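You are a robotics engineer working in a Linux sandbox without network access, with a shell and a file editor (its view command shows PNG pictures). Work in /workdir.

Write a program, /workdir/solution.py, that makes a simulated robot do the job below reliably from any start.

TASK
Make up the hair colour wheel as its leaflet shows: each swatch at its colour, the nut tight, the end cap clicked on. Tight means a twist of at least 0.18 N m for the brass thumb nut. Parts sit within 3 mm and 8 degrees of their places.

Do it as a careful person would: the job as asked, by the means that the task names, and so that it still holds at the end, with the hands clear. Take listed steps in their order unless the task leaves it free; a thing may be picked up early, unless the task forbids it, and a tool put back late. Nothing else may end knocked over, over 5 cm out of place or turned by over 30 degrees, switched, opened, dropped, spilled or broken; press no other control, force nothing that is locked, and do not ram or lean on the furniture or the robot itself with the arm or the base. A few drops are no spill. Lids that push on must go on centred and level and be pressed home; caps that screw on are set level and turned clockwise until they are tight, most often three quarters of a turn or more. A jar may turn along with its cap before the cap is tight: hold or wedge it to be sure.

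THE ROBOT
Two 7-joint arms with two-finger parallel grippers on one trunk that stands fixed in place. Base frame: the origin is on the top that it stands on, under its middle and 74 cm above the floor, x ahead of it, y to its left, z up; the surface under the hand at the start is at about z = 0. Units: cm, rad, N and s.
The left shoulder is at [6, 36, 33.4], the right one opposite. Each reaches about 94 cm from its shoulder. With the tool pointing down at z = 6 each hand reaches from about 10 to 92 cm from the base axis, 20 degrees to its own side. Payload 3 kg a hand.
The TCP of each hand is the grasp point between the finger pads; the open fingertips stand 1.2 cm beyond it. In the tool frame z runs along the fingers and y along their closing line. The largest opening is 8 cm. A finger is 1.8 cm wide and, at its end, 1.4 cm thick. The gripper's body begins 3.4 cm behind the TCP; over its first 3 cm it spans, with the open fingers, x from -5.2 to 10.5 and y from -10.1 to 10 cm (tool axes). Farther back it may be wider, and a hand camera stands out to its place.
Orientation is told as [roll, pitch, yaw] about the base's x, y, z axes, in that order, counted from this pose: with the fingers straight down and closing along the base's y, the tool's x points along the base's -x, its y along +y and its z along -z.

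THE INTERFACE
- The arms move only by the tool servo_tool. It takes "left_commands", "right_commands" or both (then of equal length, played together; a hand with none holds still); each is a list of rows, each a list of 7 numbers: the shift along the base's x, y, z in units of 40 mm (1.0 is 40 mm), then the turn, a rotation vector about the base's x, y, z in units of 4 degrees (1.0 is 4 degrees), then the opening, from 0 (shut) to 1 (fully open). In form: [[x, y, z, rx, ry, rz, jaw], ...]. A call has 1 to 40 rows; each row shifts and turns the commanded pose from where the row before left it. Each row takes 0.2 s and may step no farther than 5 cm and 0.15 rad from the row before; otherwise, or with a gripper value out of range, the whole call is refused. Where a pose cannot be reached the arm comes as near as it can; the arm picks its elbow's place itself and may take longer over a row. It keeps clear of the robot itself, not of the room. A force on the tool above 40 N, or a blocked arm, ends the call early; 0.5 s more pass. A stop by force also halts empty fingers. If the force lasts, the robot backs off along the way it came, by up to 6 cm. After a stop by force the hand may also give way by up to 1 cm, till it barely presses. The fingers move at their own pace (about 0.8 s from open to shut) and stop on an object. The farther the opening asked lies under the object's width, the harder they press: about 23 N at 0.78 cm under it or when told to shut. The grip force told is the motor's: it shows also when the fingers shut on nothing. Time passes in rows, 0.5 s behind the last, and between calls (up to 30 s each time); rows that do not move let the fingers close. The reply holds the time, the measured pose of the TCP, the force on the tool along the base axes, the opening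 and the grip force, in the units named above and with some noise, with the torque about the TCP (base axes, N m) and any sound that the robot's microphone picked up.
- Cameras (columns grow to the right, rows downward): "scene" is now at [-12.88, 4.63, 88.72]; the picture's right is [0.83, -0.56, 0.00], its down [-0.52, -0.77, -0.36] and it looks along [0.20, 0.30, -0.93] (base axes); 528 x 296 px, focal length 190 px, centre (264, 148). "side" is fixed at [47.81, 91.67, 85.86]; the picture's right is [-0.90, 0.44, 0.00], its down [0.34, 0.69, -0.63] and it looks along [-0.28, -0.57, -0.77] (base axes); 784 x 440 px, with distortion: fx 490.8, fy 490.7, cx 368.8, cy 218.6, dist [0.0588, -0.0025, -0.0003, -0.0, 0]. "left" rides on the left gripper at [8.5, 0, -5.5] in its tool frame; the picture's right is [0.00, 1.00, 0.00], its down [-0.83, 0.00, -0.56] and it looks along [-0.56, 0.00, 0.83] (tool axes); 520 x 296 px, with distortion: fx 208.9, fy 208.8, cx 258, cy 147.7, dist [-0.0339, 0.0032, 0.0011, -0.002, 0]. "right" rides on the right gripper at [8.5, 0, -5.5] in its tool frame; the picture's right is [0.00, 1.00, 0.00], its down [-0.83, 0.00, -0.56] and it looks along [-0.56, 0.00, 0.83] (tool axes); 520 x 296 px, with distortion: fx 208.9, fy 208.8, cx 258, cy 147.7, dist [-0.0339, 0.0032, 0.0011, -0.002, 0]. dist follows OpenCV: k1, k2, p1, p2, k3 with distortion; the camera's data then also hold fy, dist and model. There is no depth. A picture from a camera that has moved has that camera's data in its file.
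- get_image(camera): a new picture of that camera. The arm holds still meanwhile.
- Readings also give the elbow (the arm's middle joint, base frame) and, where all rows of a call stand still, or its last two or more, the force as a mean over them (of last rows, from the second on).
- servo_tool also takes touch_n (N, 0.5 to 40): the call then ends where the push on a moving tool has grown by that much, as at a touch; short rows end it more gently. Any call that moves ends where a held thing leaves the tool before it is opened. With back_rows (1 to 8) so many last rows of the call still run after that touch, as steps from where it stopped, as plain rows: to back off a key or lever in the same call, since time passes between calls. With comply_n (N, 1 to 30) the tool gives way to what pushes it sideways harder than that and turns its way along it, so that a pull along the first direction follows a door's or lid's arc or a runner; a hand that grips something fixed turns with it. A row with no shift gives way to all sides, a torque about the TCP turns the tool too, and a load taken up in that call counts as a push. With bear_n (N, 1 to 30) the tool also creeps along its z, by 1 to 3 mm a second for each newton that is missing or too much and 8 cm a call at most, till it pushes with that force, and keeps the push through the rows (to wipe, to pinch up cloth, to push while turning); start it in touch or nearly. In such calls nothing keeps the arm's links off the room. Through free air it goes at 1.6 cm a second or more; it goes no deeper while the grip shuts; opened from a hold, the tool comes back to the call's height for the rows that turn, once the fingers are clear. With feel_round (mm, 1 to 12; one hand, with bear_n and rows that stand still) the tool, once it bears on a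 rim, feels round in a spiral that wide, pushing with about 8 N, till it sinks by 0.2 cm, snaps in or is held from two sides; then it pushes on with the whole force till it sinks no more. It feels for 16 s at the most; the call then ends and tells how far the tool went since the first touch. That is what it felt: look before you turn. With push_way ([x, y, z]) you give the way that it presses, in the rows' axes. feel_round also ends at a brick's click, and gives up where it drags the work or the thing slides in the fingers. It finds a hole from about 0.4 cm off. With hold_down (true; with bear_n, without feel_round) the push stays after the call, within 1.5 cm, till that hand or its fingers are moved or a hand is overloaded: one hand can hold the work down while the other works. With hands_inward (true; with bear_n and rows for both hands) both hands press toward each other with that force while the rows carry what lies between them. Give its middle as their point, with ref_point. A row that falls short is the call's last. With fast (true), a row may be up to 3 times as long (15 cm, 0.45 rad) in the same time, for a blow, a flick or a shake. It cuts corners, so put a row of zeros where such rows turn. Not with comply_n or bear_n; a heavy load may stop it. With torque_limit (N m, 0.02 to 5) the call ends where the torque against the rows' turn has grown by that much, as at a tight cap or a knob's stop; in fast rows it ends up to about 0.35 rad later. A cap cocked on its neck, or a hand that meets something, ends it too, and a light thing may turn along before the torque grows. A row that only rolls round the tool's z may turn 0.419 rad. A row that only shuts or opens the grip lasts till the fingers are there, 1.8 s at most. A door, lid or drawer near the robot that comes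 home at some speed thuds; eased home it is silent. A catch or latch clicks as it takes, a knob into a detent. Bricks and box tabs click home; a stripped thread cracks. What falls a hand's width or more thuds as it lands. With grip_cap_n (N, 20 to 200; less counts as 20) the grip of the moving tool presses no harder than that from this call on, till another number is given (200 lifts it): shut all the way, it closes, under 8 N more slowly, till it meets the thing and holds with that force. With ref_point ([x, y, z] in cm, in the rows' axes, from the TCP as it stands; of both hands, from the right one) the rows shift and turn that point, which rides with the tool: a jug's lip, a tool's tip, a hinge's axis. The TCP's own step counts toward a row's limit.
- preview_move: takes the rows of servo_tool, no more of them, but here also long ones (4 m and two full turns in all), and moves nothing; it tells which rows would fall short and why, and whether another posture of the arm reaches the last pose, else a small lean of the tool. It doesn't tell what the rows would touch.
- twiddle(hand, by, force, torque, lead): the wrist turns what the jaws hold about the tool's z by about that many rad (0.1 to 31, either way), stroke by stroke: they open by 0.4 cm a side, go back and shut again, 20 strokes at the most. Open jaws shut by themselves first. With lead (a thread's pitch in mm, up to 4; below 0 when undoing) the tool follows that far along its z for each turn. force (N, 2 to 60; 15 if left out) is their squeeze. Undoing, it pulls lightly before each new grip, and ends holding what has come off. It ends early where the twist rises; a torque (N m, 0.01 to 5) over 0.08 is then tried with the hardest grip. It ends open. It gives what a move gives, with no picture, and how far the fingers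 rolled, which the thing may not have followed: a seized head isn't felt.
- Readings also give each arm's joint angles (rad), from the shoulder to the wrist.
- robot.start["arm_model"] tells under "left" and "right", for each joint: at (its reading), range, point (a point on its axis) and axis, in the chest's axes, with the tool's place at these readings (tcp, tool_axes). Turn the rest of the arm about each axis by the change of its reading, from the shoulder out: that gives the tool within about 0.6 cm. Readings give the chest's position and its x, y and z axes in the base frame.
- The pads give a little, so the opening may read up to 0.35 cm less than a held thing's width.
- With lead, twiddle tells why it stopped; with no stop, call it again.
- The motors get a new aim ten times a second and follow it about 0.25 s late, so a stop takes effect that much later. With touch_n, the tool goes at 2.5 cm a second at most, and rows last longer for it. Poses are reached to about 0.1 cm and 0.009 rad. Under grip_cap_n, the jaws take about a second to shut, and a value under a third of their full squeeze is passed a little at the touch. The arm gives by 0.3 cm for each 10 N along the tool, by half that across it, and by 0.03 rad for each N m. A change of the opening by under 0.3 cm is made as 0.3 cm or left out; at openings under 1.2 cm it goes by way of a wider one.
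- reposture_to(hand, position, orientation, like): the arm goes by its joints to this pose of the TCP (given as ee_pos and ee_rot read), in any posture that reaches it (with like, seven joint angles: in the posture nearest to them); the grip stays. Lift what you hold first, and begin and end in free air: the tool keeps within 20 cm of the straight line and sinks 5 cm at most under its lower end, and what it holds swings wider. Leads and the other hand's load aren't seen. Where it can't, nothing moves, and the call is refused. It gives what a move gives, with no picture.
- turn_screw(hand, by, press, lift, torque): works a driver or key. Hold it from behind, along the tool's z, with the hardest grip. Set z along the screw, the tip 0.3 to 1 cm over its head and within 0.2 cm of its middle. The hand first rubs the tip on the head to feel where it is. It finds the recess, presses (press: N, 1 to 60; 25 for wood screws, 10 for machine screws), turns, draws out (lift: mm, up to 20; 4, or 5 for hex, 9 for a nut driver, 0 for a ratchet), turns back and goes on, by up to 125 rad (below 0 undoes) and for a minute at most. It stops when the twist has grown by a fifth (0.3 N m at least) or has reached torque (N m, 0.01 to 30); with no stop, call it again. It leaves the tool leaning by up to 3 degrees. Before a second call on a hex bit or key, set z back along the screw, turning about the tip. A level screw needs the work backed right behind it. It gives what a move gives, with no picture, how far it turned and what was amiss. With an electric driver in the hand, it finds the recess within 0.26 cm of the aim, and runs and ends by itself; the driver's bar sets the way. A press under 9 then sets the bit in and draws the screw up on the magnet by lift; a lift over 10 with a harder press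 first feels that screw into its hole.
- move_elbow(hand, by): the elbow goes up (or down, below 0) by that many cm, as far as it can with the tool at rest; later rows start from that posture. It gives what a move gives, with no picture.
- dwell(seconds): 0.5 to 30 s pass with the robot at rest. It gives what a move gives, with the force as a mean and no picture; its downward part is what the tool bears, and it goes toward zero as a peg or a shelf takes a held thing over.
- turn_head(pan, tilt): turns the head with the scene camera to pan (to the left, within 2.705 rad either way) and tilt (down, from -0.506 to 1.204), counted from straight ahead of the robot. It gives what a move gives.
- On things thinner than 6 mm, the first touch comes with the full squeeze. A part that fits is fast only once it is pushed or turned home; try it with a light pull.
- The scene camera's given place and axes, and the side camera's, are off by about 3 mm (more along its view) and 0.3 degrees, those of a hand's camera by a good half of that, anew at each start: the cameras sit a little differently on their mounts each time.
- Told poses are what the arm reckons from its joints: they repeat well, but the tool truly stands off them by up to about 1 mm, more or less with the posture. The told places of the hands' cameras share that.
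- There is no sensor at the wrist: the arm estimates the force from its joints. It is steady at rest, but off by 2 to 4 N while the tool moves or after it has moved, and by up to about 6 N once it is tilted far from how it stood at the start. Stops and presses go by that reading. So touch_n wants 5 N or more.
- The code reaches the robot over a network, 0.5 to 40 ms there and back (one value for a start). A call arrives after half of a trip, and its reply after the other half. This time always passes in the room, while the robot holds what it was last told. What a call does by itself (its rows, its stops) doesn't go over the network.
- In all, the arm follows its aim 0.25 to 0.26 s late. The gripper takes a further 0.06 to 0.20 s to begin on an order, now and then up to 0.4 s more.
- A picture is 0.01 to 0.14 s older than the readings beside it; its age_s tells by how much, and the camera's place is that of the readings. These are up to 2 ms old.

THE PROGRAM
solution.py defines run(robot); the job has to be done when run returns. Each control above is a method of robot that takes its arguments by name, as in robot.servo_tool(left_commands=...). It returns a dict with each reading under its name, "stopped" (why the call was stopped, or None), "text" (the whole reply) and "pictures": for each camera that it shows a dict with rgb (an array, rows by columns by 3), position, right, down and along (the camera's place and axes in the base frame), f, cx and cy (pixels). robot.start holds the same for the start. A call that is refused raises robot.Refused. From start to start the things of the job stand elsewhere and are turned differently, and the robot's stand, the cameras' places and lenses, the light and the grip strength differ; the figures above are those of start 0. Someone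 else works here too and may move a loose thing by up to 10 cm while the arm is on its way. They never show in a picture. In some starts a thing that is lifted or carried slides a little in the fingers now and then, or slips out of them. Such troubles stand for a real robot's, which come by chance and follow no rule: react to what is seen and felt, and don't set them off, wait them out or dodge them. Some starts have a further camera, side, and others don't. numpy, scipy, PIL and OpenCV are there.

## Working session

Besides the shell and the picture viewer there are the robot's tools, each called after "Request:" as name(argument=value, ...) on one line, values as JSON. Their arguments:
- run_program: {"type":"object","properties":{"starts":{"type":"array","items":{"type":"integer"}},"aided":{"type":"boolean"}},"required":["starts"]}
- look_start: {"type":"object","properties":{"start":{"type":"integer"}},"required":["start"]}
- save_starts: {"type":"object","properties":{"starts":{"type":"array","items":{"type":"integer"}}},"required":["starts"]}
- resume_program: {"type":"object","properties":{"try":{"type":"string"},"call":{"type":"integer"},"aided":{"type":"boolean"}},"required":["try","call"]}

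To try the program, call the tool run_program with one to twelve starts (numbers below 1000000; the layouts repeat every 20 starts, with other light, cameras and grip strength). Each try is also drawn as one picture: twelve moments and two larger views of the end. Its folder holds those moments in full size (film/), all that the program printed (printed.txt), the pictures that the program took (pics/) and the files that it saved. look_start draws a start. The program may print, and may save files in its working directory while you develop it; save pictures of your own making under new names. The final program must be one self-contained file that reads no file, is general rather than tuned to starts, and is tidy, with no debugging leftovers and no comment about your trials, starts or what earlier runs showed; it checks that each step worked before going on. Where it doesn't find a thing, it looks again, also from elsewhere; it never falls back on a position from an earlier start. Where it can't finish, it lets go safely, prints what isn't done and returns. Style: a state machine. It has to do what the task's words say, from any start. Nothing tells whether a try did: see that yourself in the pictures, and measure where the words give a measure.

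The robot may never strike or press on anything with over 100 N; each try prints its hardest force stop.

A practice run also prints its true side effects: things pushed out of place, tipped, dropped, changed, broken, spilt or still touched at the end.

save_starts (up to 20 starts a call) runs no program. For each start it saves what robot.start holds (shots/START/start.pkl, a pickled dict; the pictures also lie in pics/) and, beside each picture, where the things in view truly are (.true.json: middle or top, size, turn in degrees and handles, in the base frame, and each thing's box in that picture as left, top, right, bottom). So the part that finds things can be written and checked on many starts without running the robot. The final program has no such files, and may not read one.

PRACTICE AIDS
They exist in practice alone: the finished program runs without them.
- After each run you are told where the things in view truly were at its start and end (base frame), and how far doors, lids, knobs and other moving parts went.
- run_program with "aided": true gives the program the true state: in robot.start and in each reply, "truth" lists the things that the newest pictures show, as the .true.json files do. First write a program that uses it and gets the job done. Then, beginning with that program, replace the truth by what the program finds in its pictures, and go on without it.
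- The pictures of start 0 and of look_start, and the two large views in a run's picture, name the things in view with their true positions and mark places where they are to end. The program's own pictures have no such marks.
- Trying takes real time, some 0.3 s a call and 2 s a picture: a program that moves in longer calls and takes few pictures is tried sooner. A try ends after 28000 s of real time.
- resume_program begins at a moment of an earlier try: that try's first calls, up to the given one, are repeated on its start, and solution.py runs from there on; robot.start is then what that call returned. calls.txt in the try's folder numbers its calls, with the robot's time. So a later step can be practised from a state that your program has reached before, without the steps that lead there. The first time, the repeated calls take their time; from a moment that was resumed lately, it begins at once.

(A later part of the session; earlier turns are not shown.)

View /workdir/dev/a.png

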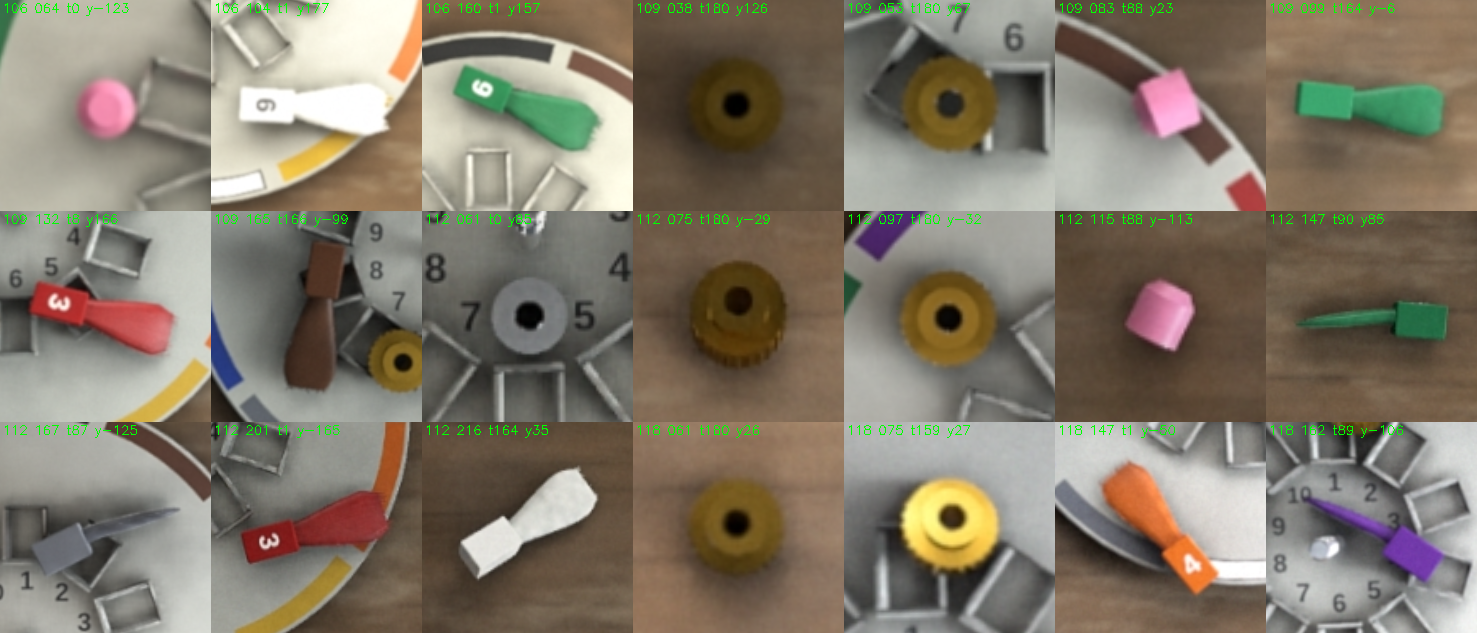

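```bash
cd /workdir; wc -l src/*.py dev/*.py; cat src/00_head.py src/10_motion.py src/20_kit.py
```

```text
    11 src/00_head.py
   445 src/10_motion.py
    74 src/20_kit.py
   228 src/30_plan.py
   143 src/40_picture.py
   264 src/45_parts.py
   113 src/50_eyes.py
   362 src/60_job.py
    51 dev/aided.py
    13 dev/band.py
    26 dev/base.py
    26 dev/cam.py
    17 dev/ck.py
    16 dev/ck2.py
    18 dev/ck3.py
    27 dev/col.py
    18 dev/col2.py
    14 dev/col3.py
    19 dev/col4.py
    10 dev/data.py
    33 dev/drop.py
    16 dev/dv.py
    28 dev/exp1.py
    26 dev/fg.py
    38 dev/fing.py
    22 dev/fitcol.py
    20 dev/hair.py
    18 dev/hv.py
    20 dev/hv2.py
    48 dev/kin.py
    25 dev/layouts.py
    12 dev/lf.py
    29 dev/log.py
    13 dev/mont.py
    16 dev/phys.py
    29 dev/plan_t.py
    19 dev/pt.py
  1640 dev/sol.py
    14 dev/sv.py
    15 dev/sv2.py
     5 dev/t.py
     7 dev/t2.py
    13 dev/tile.py
    12 dev/tools.py
    11 dev/tt.py
    29 dev/vis.py
    43 dev/watch.py
    20 dev/wh.py
     9 dev/wh2.py
  4125 total
"""Makes up the hair colour wheel as its leaflet shows."""

import re
from typing import NamedTuple

import cv2
import numpy as np
from scipy import ndimage
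from scipy.spatial.distance import cdist
from scipy.spatial.transform import Rotation

# --------------------------------------------------------------------------------------
# Arm geometry
# --------------------------------------------------------------------------------------

HANDS = ("left", "right")
UP = np.array([0.0, 0.0, 1.0])
TOOL_DOWN = np.diag([-1.0, 1.0, -1.0])
MIRROR = np.array([1.0, -1.0, 1.0])         # the left arm moves as the right one's mirror image
CAMERA_MOUNT = np.array([8.5, 0.0, -5.5])
SHOULDER = np.array([6.0, -36.0, 33.4])
ELBOW_OFFSET, UPPER_ARM, FOREARM, WRIST_OFFSET, WRIST_TO_TCP = 8.25, 31.6, 38.4, 8.8, 20.7
JOINT_LOW = np.array([-2.862, -1.727, -2.862, 0.105, -2.862, -0.575, -3.647])
JOINT_HIGH = np.array([2.862, 1.727, 2.862, 3.036, 2.862, 3.124, 2.076])
PARKED = np.array([-1.6, -0.35, 0.0, 2.2, 0.0, 1.3, -0.8])


def other(hand):
    return HANDS[1 - HANDS.index(hand)]


def wrap(angle):
    return (angle + np.pi) % (2 * np.pi) - np.pi


def heading(yaw):
    return np.array([np.cos(yaw), np.sin(yaw), 0.0])


def plane_turn(angle, i, j):
    """Rotation matrices that turn axis i toward axis j."""
    angle = np.asarray(angle, float)
    out = np.zeros(angle.shape + (3, 3))
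    out[..., 3 - i - j, 3 - i - j] = 1
    out[..., i, i] = out[..., j, j] = np.cos(angle)
    out[..., j, i] = np.sin(angle)
    out[..., i, j] = -np.sin(angle)
    return out


def rot_y(angle):
    return plane_turn(angle, 2, 0)


def rot_z(angle):
    return plane_turn(angle, 0, 1)


def tool_axes(yaw, lean=0.0):
    """Fingers down, camera looking toward yaw; a positive lean lifts the camera over the TCP."""
    return rot_z(yaw) @ rot_y(lean) @ TOOL_DOWN


def link_frames(hand, q):
    """Origins (n, 7, 3) and axes (n, 7, 3, 3) of the links; the last link's frame is the tool's."""
    q = np.atleast_2d(q)
    axes, turned = [], np.eye(3)
    for joint in range(7):
        turned = turned @ (rot_y if joint % 2 else rot_z)(q[:, joint])
        axes.append(turned)
    shoulder = np.broadcast_to(SHOULDER, (len(q), 3))
    elbow = shoulder + axes[2] @ np.array([ELBOW_OFFSET, 0, UPPER_ARM])
    wrist = elbow + axes[3] @ np.array([-ELBOW_OFFSET, 0, FOREARM])
    tcp = wrist + axes[5] @ np.array([-WRIST_OFFSET, 0, WRIST_TO_TCP])
    origins = np.stack([shoulder, shoulder, elbow, elbow, wrist, wrist, tcp], 1)
    axes = np.stack(axes, 1)
    if hand == "left":
        return origins * MIRROR, axes * np.outer(MIRROR, MIRROR)
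    return origins, axes


def tool_pose(hand, q):
    origins, axes = link_frames(hand, q)
    return origins[0, -1], axes[0, -1]


def postures(hand, place, axes, count=130):
    """All joint angles that put the tool at a pose, sampled over the last joint."""
    if hand == "left":
        place, axes = place * MIRROR, axes * np.outer(MIRROR, MIRROR)
    q7 = np.linspace(JOINT_LOW[6], JOINT_HIGH[6], count)
    axes6 = axes @ rot_z(-q7)
    reach = place - WRIST_TO_TCP * axes[:, 2] + WRIST_OFFSET * axes6[:, :, 0] - SHOULDER
    upper, fore = np.hypot(ELBOW_OFFSET, UPPER_ARM), np.hypot(ELBOW_OFFSET, FOREARM)
    bend = ((reach ** 2).sum(1) - upper ** 2 - fore ** 2) / (2 * upper * fore)
    q4 = (np.arccos(np.clip(bend, -1, 1))
          + np.arctan2(ELBOW_OFFSET, UPPER_ARM) + np.arctan2(ELBOW_OFFSET, FOREARM))
    reach4 = rot_y(-q4) @ np.array([ELBOW_OFFSET, 0, UPPER_ARM]) + [-ELBOW_OFFSET, 0, FOREARM]
    reach6 = np.einsum("nij,ni->nj", axes6, reach)
    swing = reach4[:, 2] / np.hypot(reach6[:, 0], reach6[:, 2])
    valid = (abs(bend) < 1) & (abs(swing) < 1)
    found = []
    for wrist_sign in (1, -1):
        q6 = np.arctan2(-reach6[:, 0], reach6[:, 2]) + wrist_sign * np.arccos(np.clip(swing, -1, 1))
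        q6 = wrap(q6 - 1.5) + 1.5
        reach5 = np.einsum("nij,nj->ni", rot_y(q6), reach6)
        q5 = wrap(-np.arctan2(reach5[:, 1], reach5[:, 0]) + np.arctan2(reach4[:, 1], reach4[:, 0]))
        axes3 = axes6 @ rot_y(-q6) @ rot_z(-q5) @ rot_y(-q4)
        for sign in (1, -1):
            q1 = np.arctan2(sign * axes3[:, 1, 2], sign * axes3[:, 0, 2])
            q2 = sign * np.arccos(np.clip(axes3[:, 2, 2], -1, 1))
            q3 = np.arctan2(sign * axes3[:, 2, 1], -sign * axes3[:, 2, 0])
            found.append(np.stack([q1, q2, q3, q4, q5, q6, q7], 1)[valid])
    q = np.vstack(found)
    return q[((q > JOINT_LOW) & (q < JOINT_HIGH)).all(1)]


def follow(hand, q, place, axes):
    """Carries postures to a nearby pose with the least joint motion; also tells which arrive."""
    q = np.array(q, float)
    for step in range(9):
        origins, links = link_frames(hand, q)
        shift = (place - origins[:, -1]) / 30
        turn = Rotation.from_matrix(axes @ links[:, -1].transpose(0, 2, 1)).as_rotvec()
        miss = np.hstack([shift, turn])
        size = np.linalg.norm(miss, axis=1, keepdims=True)
        if size.max() < 1e-3 or step == 8:
            break
        hinges = np.stack([links[:, j, :, 2 - j % 2] for j in range(7)], 1)
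        if hand == "left":
            hinges = hinges * np.array([-1, 1, -1, 1, -1, 1, -1])[:, None]
        jacobian = np.concatenate([np.cross(hinges, origins[:, -1:] - origins) / 30, hinges], 2)
        normal = jacobian.transpose(0, 2, 1) @ jacobian + 1e-4 * np.eye(6)
        miss *= np.minimum(1, 0.15 / (size + 1e-9))
        q += (jacobian @ np.linalg.solve(normal, miss[..., None]))[..., 0]
    return q, size[:, 0] < 3e-3


# --------------------------------------------------------------------------------------
# Keeping clear: the robot as spheres (link, x, y, z, radius), the room as simple solids
# --------------------------------------------------------------------------------------

def beads(link, start, end, radius, count=2):
    return [(link, *point, radius) for point in np.linspace(start, end, count)]


BODY = np.array(
    beads(0, (0, 0, -17), (0, -2, -8), 6.3) + beads(0, (0, -1, 0), (0, -7.5, 0), 6.0)
    + beads(1, (0, 3, 0), (0, 7.5, 0), 6.0) + beads(1, (0, 3, 7), (0, 0, 17), 5.9, 3)
    + beads(2, (-8.2, 0, -11), (-7, 1, -6), 5.6) + beads(2, (0, 2, 0), (0, 6, 0), 5.5)
    + beads(3, (0, -2, 0), (0, -6, 0), 5.8) + beads(3, (-7, -1, 6), (-8.2, 0, 11), 5.6)
    + beads(4, (0, 0, -22), (0, 3, -18), 5.5) + beads(4, (0, 6, -13), (0, 8, -6), 3.9)
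    + beads(4, (0, 4.5, 0), (0, 8, 0), 4.8) + beads(5, (0, 0, 0), (-4, 0, 0), 5.4)
    + beads(5, (-8.8, 0, -3.5), (-8.8, 0, 1), 4.6) + beads(6, (0, 0, -15.5), (0, 0, -12.5), 4.8)
    + beads(6, (0, -6.5, -12.5), (0, 6.5, -12.5), 2.2) + beads(6, (0, -7.8, -9), (0, 7.8, -9), 2.6, 5)
    + beads(6, (0, -8, -5.6), (0, 8, -5.6), 2.2, 6) + beads(6, (-4.1, 0, -5.7), (-4.1, 0, -7.5), 1.6)
    + beads(6, (5, 0, -8), (5, 0, -8), 1.2, 1) + beads(6, (9.2, 0, -6.3), (9.2, 0, -6.3), 1.9, 1)
    + beads(6, (0, -3, -2), (0, 3, -2), 1.2) + beads(6, (0, -2, 0), (0, 2, 0), 1.0))
LINK, RADIUS = BODY[:, 0].astype(int), BODY[:, 4]
MOVING, HAND_LINK = LINK >= 2, LINK == 6
HULL = np.array([(x, y, -3.4) for x in (-1.9, 1.9) for y in np.linspace(-10, 10, 11)]
                + [(x, y, z) for x, z in ((-5.2, -4.5), (10.6, -4.7)) for y in (-2, 0, 2)])
FIXED = np.array(
    [bead for y in (35.3, -35.3) for bead in
     beads(0, (6, y, 0), (6, y, 6), 10.0) + beads(0, (6, y, 12), (6, y, 12), 9.4, 1)
     + beads(0, (-3, y - 1, 3), (-3, y + 1, 3), 9.5)]
    + beads(0, (0, 0, 1), (0, 0, 5), 6.2) + beads(0, (0, 0, 10), (-10, 0, 11), 4.6, 4)
    + beads(0, (-0.5, 0, 14), (-11, 0, 78), 3.6, 14) + beads(0, (-11, 0, 88), (-11, 0, 88), 11, 1))[:, 1:]
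NEAR, FAR = np.nonzero((LINK[:, None] <= 1) & (LINK >= 4) | (LINK[:, None] == 2) & (LINK >= 5))
LOAD = np.array([[0, 0, 0.5], [4, 0, 0.5], [-4, 0, 0.5], [0, 4, 0.5], [0, -4, 0.5]])
LEAFLET_WIDTH, LEAFLET_HEIGHT, LEAFLET_LEAN = 42.0, 26.5, np.radians(30)
WORK_SPAN = 57.0    # the kit lies within this distance of the wheel; beyond it are other people's things


def body_spheres(hand, q):
    origins, axes = link_frames(hand, q)
    offsets = BODY[:, 1:4] * (MIRROR if hand == "left" else 1)
    centres = origins[:, LINK] + np.einsum("nkij,kj->nki", axes[:, LINK], offsets)
    return centres, origins[:, -1], axes[:, -1]


def sphere_gaps(centres, radii, others, other_radii):
    """For each posture, the least gap between its spheres and some standing spheres."""
    gaps = cdist(centres.reshape(-1, 3), others) - other_radii
    return (gaps.min(1).reshape(centres.shape[:2]) - radii).min(1)


def strain(q, slack):
    """Ranks postures: roomy ones with the shoulder and the wrist at ease come out lowest."""
    twist = abs(q[:, [0, 1, 2, 4]]) @ [0.1, 0.3, 0.15, 0.4]
    return twist + 0.5 * np.maximum(3.5 - slack, 0) + 2.5 * np.maximum(1.5 - slack, 0)


class Room:
    """What the arms must keep clear of, as far as it is known."""

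    def __init__(self):
        self.leaflet = None     # the middle of its front edge, heading toward its back
        self.post = None
        self.dead_ends = []     # (hand, place, axes) that the tool turned out not to get to
        self.rng = np.random.default_rng(0)

    def unseen_gap(self, points):
        """The gap to what may stand where the table has not been looked over."""
        x, y, z = np.moveaxis(points, -1, 0)
        gap = np.minimum(np.maximum(z - LEAFLET_HEIGHT, 40 - x), z - 12)
        return gap if self.leaflet is None else np.maximum(gap, WORK_SPAN - abs(y - self.post[1]))

    def leaflet_gap(self, points):
        if self.leaflet is None:
            return self.unseen_gap(points)
        local = (points - self.leaflet.place) @ rot_z(self.leaflet.yaw)
        face = np.maximum(local[..., 2] * np.sin(LEAFLET_LEAN) - local[..., 0] * np.cos(LEAFLET_LEAN),
                          local[..., 2] - LEAFLET_HEIGHT)
        side = abs(local[..., 1]) - LEAFLET_WIDTH / 2
        return np.hypot(np.maximum(face, 0), np.maximum(side, 0)) + np.minimum(np.maximum(face, side), 0)

    def margins(self, hand, q, other_q, travelling=False):
        """By how many cm each posture (columns) keeps each margin (rows); below zero it does not."""
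        q = np.atleast_2d(q)
        centres, tcp, axes = body_spheres(hand, q)
        moving, radii = centres[:, MOVING], RADIUS[MOVING]
        x, y, z = np.moveaxis(moving, -1, 0)
        gaps = [
            (np.linalg.norm(centres[:, NEAR] - centres[:, FAR], axis=2)
             - RADIUS[NEAR] - RADIUS[FAR]).min(1) - 2.1,
            sphere_gaps(moving, radii, FIXED[:, :3], FIXED[:, 3]),
            sphere_gaps(moving, radii, body_spheres(other(hand), other_q)[0][0], RADIUS) - 2.2,
            (self.leaflet_gap(moving) - radii - 0.7).min(1) / (3.5 if travelling else 1.3),
            (z - radii)[:, ~HAND_LINK[MOVING]].min(1) - 4,
            4 * ((tcp[:, 2:] + axes[:, 2] @ HULL.T).min(1) - 0.3),
            (np.min([72 - x, x + 50, 88 - z], 0) - radii).min(1),
            (np.maximum(abs(y), x + 4) - radii).min(1),     # never round behind the trunk
            25 * np.minimum(q - JOINT_LOW, JOINT_HIGH - q).min(1),
        ]
        if travelling:
            load = tcp[:, None] + np.einsum("nij,kj->nki", axes, LOAD)
            lowest = np.concatenate([load - 1.5 * UP, moving - radii[:, None] * UP], 1)
            gaps += [lowest[..., 2].min(1) - 2.5, self.leaflet_gap(load).min(1) - 1.5,
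                     (self.unseen_gap(moving) - radii).min(1) / 2.5,
                     sphere_gaps(load, -1.0, FIXED[:, :3], FIXED[:, 3]), -8 * axes[:, 2, 2]]
            if self.post is not None:
                aside = np.linalg.norm(lowest[..., :2] - self.post[:2], axis=2)
                gaps += [np.maximum(aside - 6, lowest[..., 2] - 7.5).min(1),
                         np.maximum(aside - 13, lowest[..., 2] - 3.8).min(1)]
        return np.array(gaps)

    def slack(self, hand, q, other_q, travelling=False):
        return self.margins(hand, q, other_q, travelling).min(0)

    def stances(self, hand, path, other_q):
        """Postures at the first of two poses from which the tool gets to the second, with their slack."""
        found = [(np.zeros((0, 7)), np.zeros(0))]
        if any(hand == tried and np.linalg.norm(path[1][0] - place) < 1 and np.linalg.norm(path[1][1] - axes) < 0.2
               for tried, place, axes in self.dead_ends):
            return found[0]
        for first in (1, 0):
            q = postures(hand, *path[first])
            slack = self.slack(hand, q, other_q) if len(q) else np.zeros(0)
            q, slack = q[slack > 0], slack[slack > 0]
            if not len(q):
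                break
            moved, arrived = follow(hand, q, *path[1 - first])
            slack = np.minimum(slack, self.slack(hand, moved, other_q))
            usable = arrived & (abs(moved - q).max(1) < 0.9) & (slack > 0)
            found.append(((moved if first else q)[usable], slack[usable]))
            if (slack[usable] > 1.5).any():
                break
        return tuple(np.concatenate(column) for column in zip(*found))

    def route(self, hand, start, goal, other_q):
        """Joint-space waypoints from start to goal, joined by clear straight moves, or None."""
        ends = np.array([start, goal])
        at_ends = np.minimum(self.margins(hand, ends, other_q, True) - 0.2, 0.1)

        def clear(a, b):
            """The margins grow from what the ends leave to 2 cm away from them."""
            steps = np.linspace(a, b, int(abs(b - a).max() / 0.04) + 2)
            away = abs(steps[:, None] - ends).max(2)
            needed = np.minimum(2.0, (at_ends[:, None] + 2.0 * away).min(2))
            return all((self.margins(hand, steps[k::4], other_q, True) > needed[:, k::4]).all()
                       for k in (2, 0, 1, 3) if k < len(steps))

        if clear(start, goal):
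            return [goal]
        middle = ends.mean(0)
        for spread in (0.2, 0.4, 0.7):
            vias = middle + self.rng.normal(0, spread, (300, 7))
            vias = vias[self.slack(hand, vias, other_q, True) > 2.5]
            length = np.linalg.norm(vias - start, axis=1) + np.linalg.norm(vias - goal, axis=1)
            origins, axes = link_frames(hand, vias)
            lofty = 4 * axes[:, -1, 2, 2] + 0.06 * origins[:, -1, 2]
            for via in vias[np.argsort(length + lofty)[:25]]:
                if clear(start, via) and clear(via, goal):
                    return [via, goal]
        return self.grow_route(ends, clear)

    def grow_route(self, ends, clear):
        """Grows a random tree from either end till they meet, then cuts the corners."""
        trees = [[[ends[0]]], [[ends[1]]]]

        def extend(tree, target, stride):
            branch = min(tree, key=lambda path: np.linalg.norm(path[-1] - target))
            step = target - branch[-1]
            node = branch[-1] + step * min(1, stride / (np.linalg.norm(step) + 1e-9))
            if not clear(branch[-1], node):
                return None
            tree.append(branch + [node])
            return node

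        for attempt in range(1200):
            side = attempt % 2
            target = ends[0] + (ends[1] - ends[0]) * self.rng.random() + self.rng.normal(0, 1, 7)
            node = extend(trees[side], target, self.rng.uniform(0.3, 1.2))
            if node is None:
                continue
            if extend(trees[1 - side], node, 99) is not None:
                path, short = trees[0][-1] + trees[1][-1][::-1][1:], [0]
                while short[-1] < len(path) - 1:
                    short.append(next(k for k in range(len(path) - 1, short[-1], -1)
                                      if k == short[-1] + 1 or clear(path[short[-1]], path[k])))
                return [path[k] for k in short[1:]]
            extend(trees[1 - side], node, 0.6)
        return None


# --------------------------------------------------------------------------------------
# Driving the arms
# --------------------------------------------------------------------------------------

class Setback(Exception):
    """A step did not go as meant; the state machine decides what to try next."""


class Impasse(Setback):
    """A setback after which there is nothing left to try."""


class Arms:
    """The robot's calls in cm and rotation matrices, with the newest readings."""

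    def __init__(self, robot, room):
        self.robot, self.room = robot, room
        self.reading, self.sounds = robot.start, ""
        self.jaw = {hand: self.gap(hand) for hand in HANDS}

    def call(self, control, **arguments):
        try:
            self.reading = getattr(self.robot, control)(**arguments)
        except self.robot.Refused as refusal:
            raise Setback(f"{control} was refused: {refusal}") from None
        self.sounds += "".join(line for line in self.reading["text"].splitlines() if line.startswith("heard"))
        return self.reading

    def place(self, hand):
        return np.array(self.reading[f"{hand}_ee_pos"], float)

    def axes(self, hand):
        return Rotation.from_euler("xyz", self.reading[f"{hand}_ee_rot"]).as_matrix() @ TOOL_DOWN

    def joints(self, hand):
        return np.array(self.reading[f"{hand}_joint angles"], float)

    def gap(self, hand):
        return float(self.reading[f"{hand}_finger_gap"])

    def force(self, hand):
        return np.array(self.reading[f"{hand}_force"], float)

    def rows(self, hand, shift, turn=(0, 0, 0), stride=2.0):
        count = int(np.ceil(max(np.linalg.norm(shift) / stride, np.linalg.norm(turn) / 0.12, 1e-6)))
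        count = min(count, 40)
        row = np.concatenate([np.divide(shift, 4 * count), np.degrees(turn) / (4 * count),
                              [np.clip(self.jaw[hand] / 8, 0, 1)]])
        return {f"{hand}_commands": [row.tolist()] * count}

    def rows_to(self, hand, place, axes=None, stride=2.0):
        turn = np.zeros(3) if axes is None else Rotation.from_matrix(axes @ self.axes(hand).T).as_rotvec()
        return self.rows(hand, place - self.place(hand), turn, stride)

    def can_slide(self, hand, place, axes=None):
        reply = self.robot.preview_move(**self.rows_to(hand, place, axes, 1.0))
        return "fall short" not in reply["text"]

    def slide(self, hand, place, axes=None, stride=2.0, **options):
        """Moves the tool along a straight line; tells whether it ran without a stop."""
        return not self.call("servo_tool", **self.rows_to(hand, place, axes, stride), **options)["stopped"]

    def move(self, hand, place, axes=None):
        """Like slide, but goes on after a stop: the tool has to get there."""
        for _ in range(3):
            self.slide(hand, place, axes)
            if np.linalg.norm(self.place(hand) - place) < 0.6:
                return
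        raise Setback(f"the {hand} hand is held up")

    def set_jaw(self, hand, width):
        self.jaw[hand] = width
        if not self.slide(hand, self.place(hand)):
            self.slide(hand, self.place(hand))

    def feel(self, hand, **options):
        """Bears down where the tool stands."""
        rows = {key: value * 8 for key, value in self.rows(hand, np.zeros(3)).items()}
        self.call("servo_tool", **rows, **options)

    def travel(self, hand, goal):
        """Takes the arm through free air to a posture; tells whether there was a way."""
        start = self.joints(hand)
        route = self.room.route(hand, start, goal, self.joints(other(hand)))
        for waypoint in route or ():
            self.swing(hand, start, waypoint)
            start = waypoint
        return route is not None

    def swing(self, hand, start, goal):
        """One straight joint move, in pieces where the tool would stray or the move is refused."""
        path = link_frames(hand, np.linspace(start, goal, 21))[0][:, -1]
        stray = np.linalg.norm(path - np.linspace(path[0], path[-1], 21), axis=1).max()
        place, axes = tool_pose(hand, goal)
        direct = stray < 14 and path[:, 2].min() > path[[0, -1], 2].min() - 3
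        if not (direct and self.reposture(hand, place, axes, goal)):
            if abs(goal - start).max() > 0.25:
                self.swing(hand, start, (start + goal) / 2)
                self.swing(hand, (start + goal) / 2, goal)
                return
            self.slide(hand, place, axes)
        if self.reading["stopped"] or np.linalg.norm(self.place(hand) - place) > 1.5:
            raise Setback(f"the {hand} arm was stopped on its way: {self.reading['stopped']}")

    def reposture(self, hand, place, axes, like):
        angles = Rotation.from_matrix(axes @ TOOL_DOWN).as_euler("xyz")
        try:
            self.call("reposture_to", hand=hand, position=place.tolist(),
                      orientation=angles.tolist(), like=like.tolist())
        except Setback:
            return False
        return True

    def park(self, hand):
        if np.linalg.norm(self.place(hand) - tool_pose(hand, PARKED)[0]) > 3 and not self.travel(hand, PARKED):
            raise Setback(f"there is no clear way back for the {hand} arm")

    def go(self, hand, poses):
        """Brings the tool to the first pose, in a posture from which the second can be reached."""
        q, slack = self.room.stances(hand, poses, self.joints(other(hand)))
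        rank = strain(q, slack) + 0.25 * np.linalg.norm(q - self.joints(hand), axis=1)
        for _ in range(3):
            if not np.isfinite(rank).any():
                break
            goal = q[np.argmin(rank)]
            if self.travel(hand, goal):
                return
            rank[abs(q - goal).max(1) < 0.7] = np.inf
        self.room.dead_ends.append((hand, *poses[-1]))
        raise Setback(f"there is no clear way for the {hand} arm")


# --------------------------------------------------------------------------------------
# The kit (cm)
# --------------------------------------------------------------------------------------

COLOURS = ("black", "brown", "red", "orange", "gold", "white", "grey", "blue", "green", "purple")
POCKET_STEP = -2 * np.pi / len(COLOURS)     # the pockets follow each other clockwise
WHEEL_RADIUS, PLATE_TOP, POST_TOP, POCKET_RADIUS = 12.8, 1.6, 7.2, 5.54


class Pose(NamedTuple):
    """Where a thing stands: the middle of its foot (a swatch: of its head's) and its heading."""
    place: np.ndarray
    yaw: float = 0.0

    def carry(self, points):
        return self.place + np.asarray(points, float) @ rot_z(self.yaw).T

    @property
    def on_wheel(self):
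        return self.place[2] > 1

    def is_near(self, pose):
        return np.linalg.norm(self.place - pose.place) < 1.5 and abs(wrap(self.yaw - pose.yaw)) < 0.25


class Part(NamedTuple):
    name: str
    width: float        # where the fingers take it
    height: float
    radius: float       # of its footprint
    grip_foot: float    # how far the fingertips stay above its foot
    seat: float         # the height of its foot once it is fitted

    @property
    def is_swatch(self):
        return self.name in COLOURS

    def footprint(self, pose):
        """Upright cylinders (x, y, top, radius) that cover it."""
        cylinders = np.array([(-0.5, 0, 1.6, 0.8), (0.5, 0, 1.6, 0.8), (1.8, 0, 1.3, 0.8),
                              (3.2, 0, 1.1, 1.1), (4.5, 0, 0.7, 1.3)]
                             if self.is_swatch else [(0, 0, self.height, self.radius)])
        return np.column_stack([pose.carry(cylinders[:, :3]), cylinders[:, 3]])

    def home(self, wheel):
        if not self.is_swatch:
            return Pose(wheel.place + self.seat * UP)
        yaw = wheel.yaw + POCKET_STEP * COLOURS.index(self.name)
        return Pose(wheel.place + POCKET_RADIUS * heading(yaw) + self.seat * UP, yaw)


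SLEEVE = Part("sleeve", 2.2, 1.6, 1.1, 0.5, 1.6)
SWATCHES = tuple(Part(colour, 1.5, 1.6, 1.3, 0.6, 1.6) for colour in COLOURS)
DISC = Part("disc", 3.4, 1.6, 5.0, 0.6, 3.2)
NUT = Part("nut", 2.75, 1.4, 1.4, 0.5, 4.8)
CAP = Part("cap", 1.7, 1.7, 0.85, 0.3, 6.3)
PARTS = (SLEEVE, *SWATCHES, DISC, NUT, CAP)     # in the leaflet's order


class Scene:
    """Where the wheel and the parts were last seen."""

    def __init__(self):
        self.wheel = None
        self.loose = {}
        self.fitted = []

    def clutter(self, without):
        """Upright cylinders that cover the wheel and all parts but one."""
        poses = {part: part.home(self.wheel) for part in self.fitted} | self.loose
        wheel = [(*self.wheel.place[:2], PLATE_TOP, WHEEL_RADIUS), (*self.wheel.place[:2], POST_TOP, 0.4)]
        return np.vstack([wheel] + [part.footprint(pose) for part, pose in poses.items() if part != without])
```

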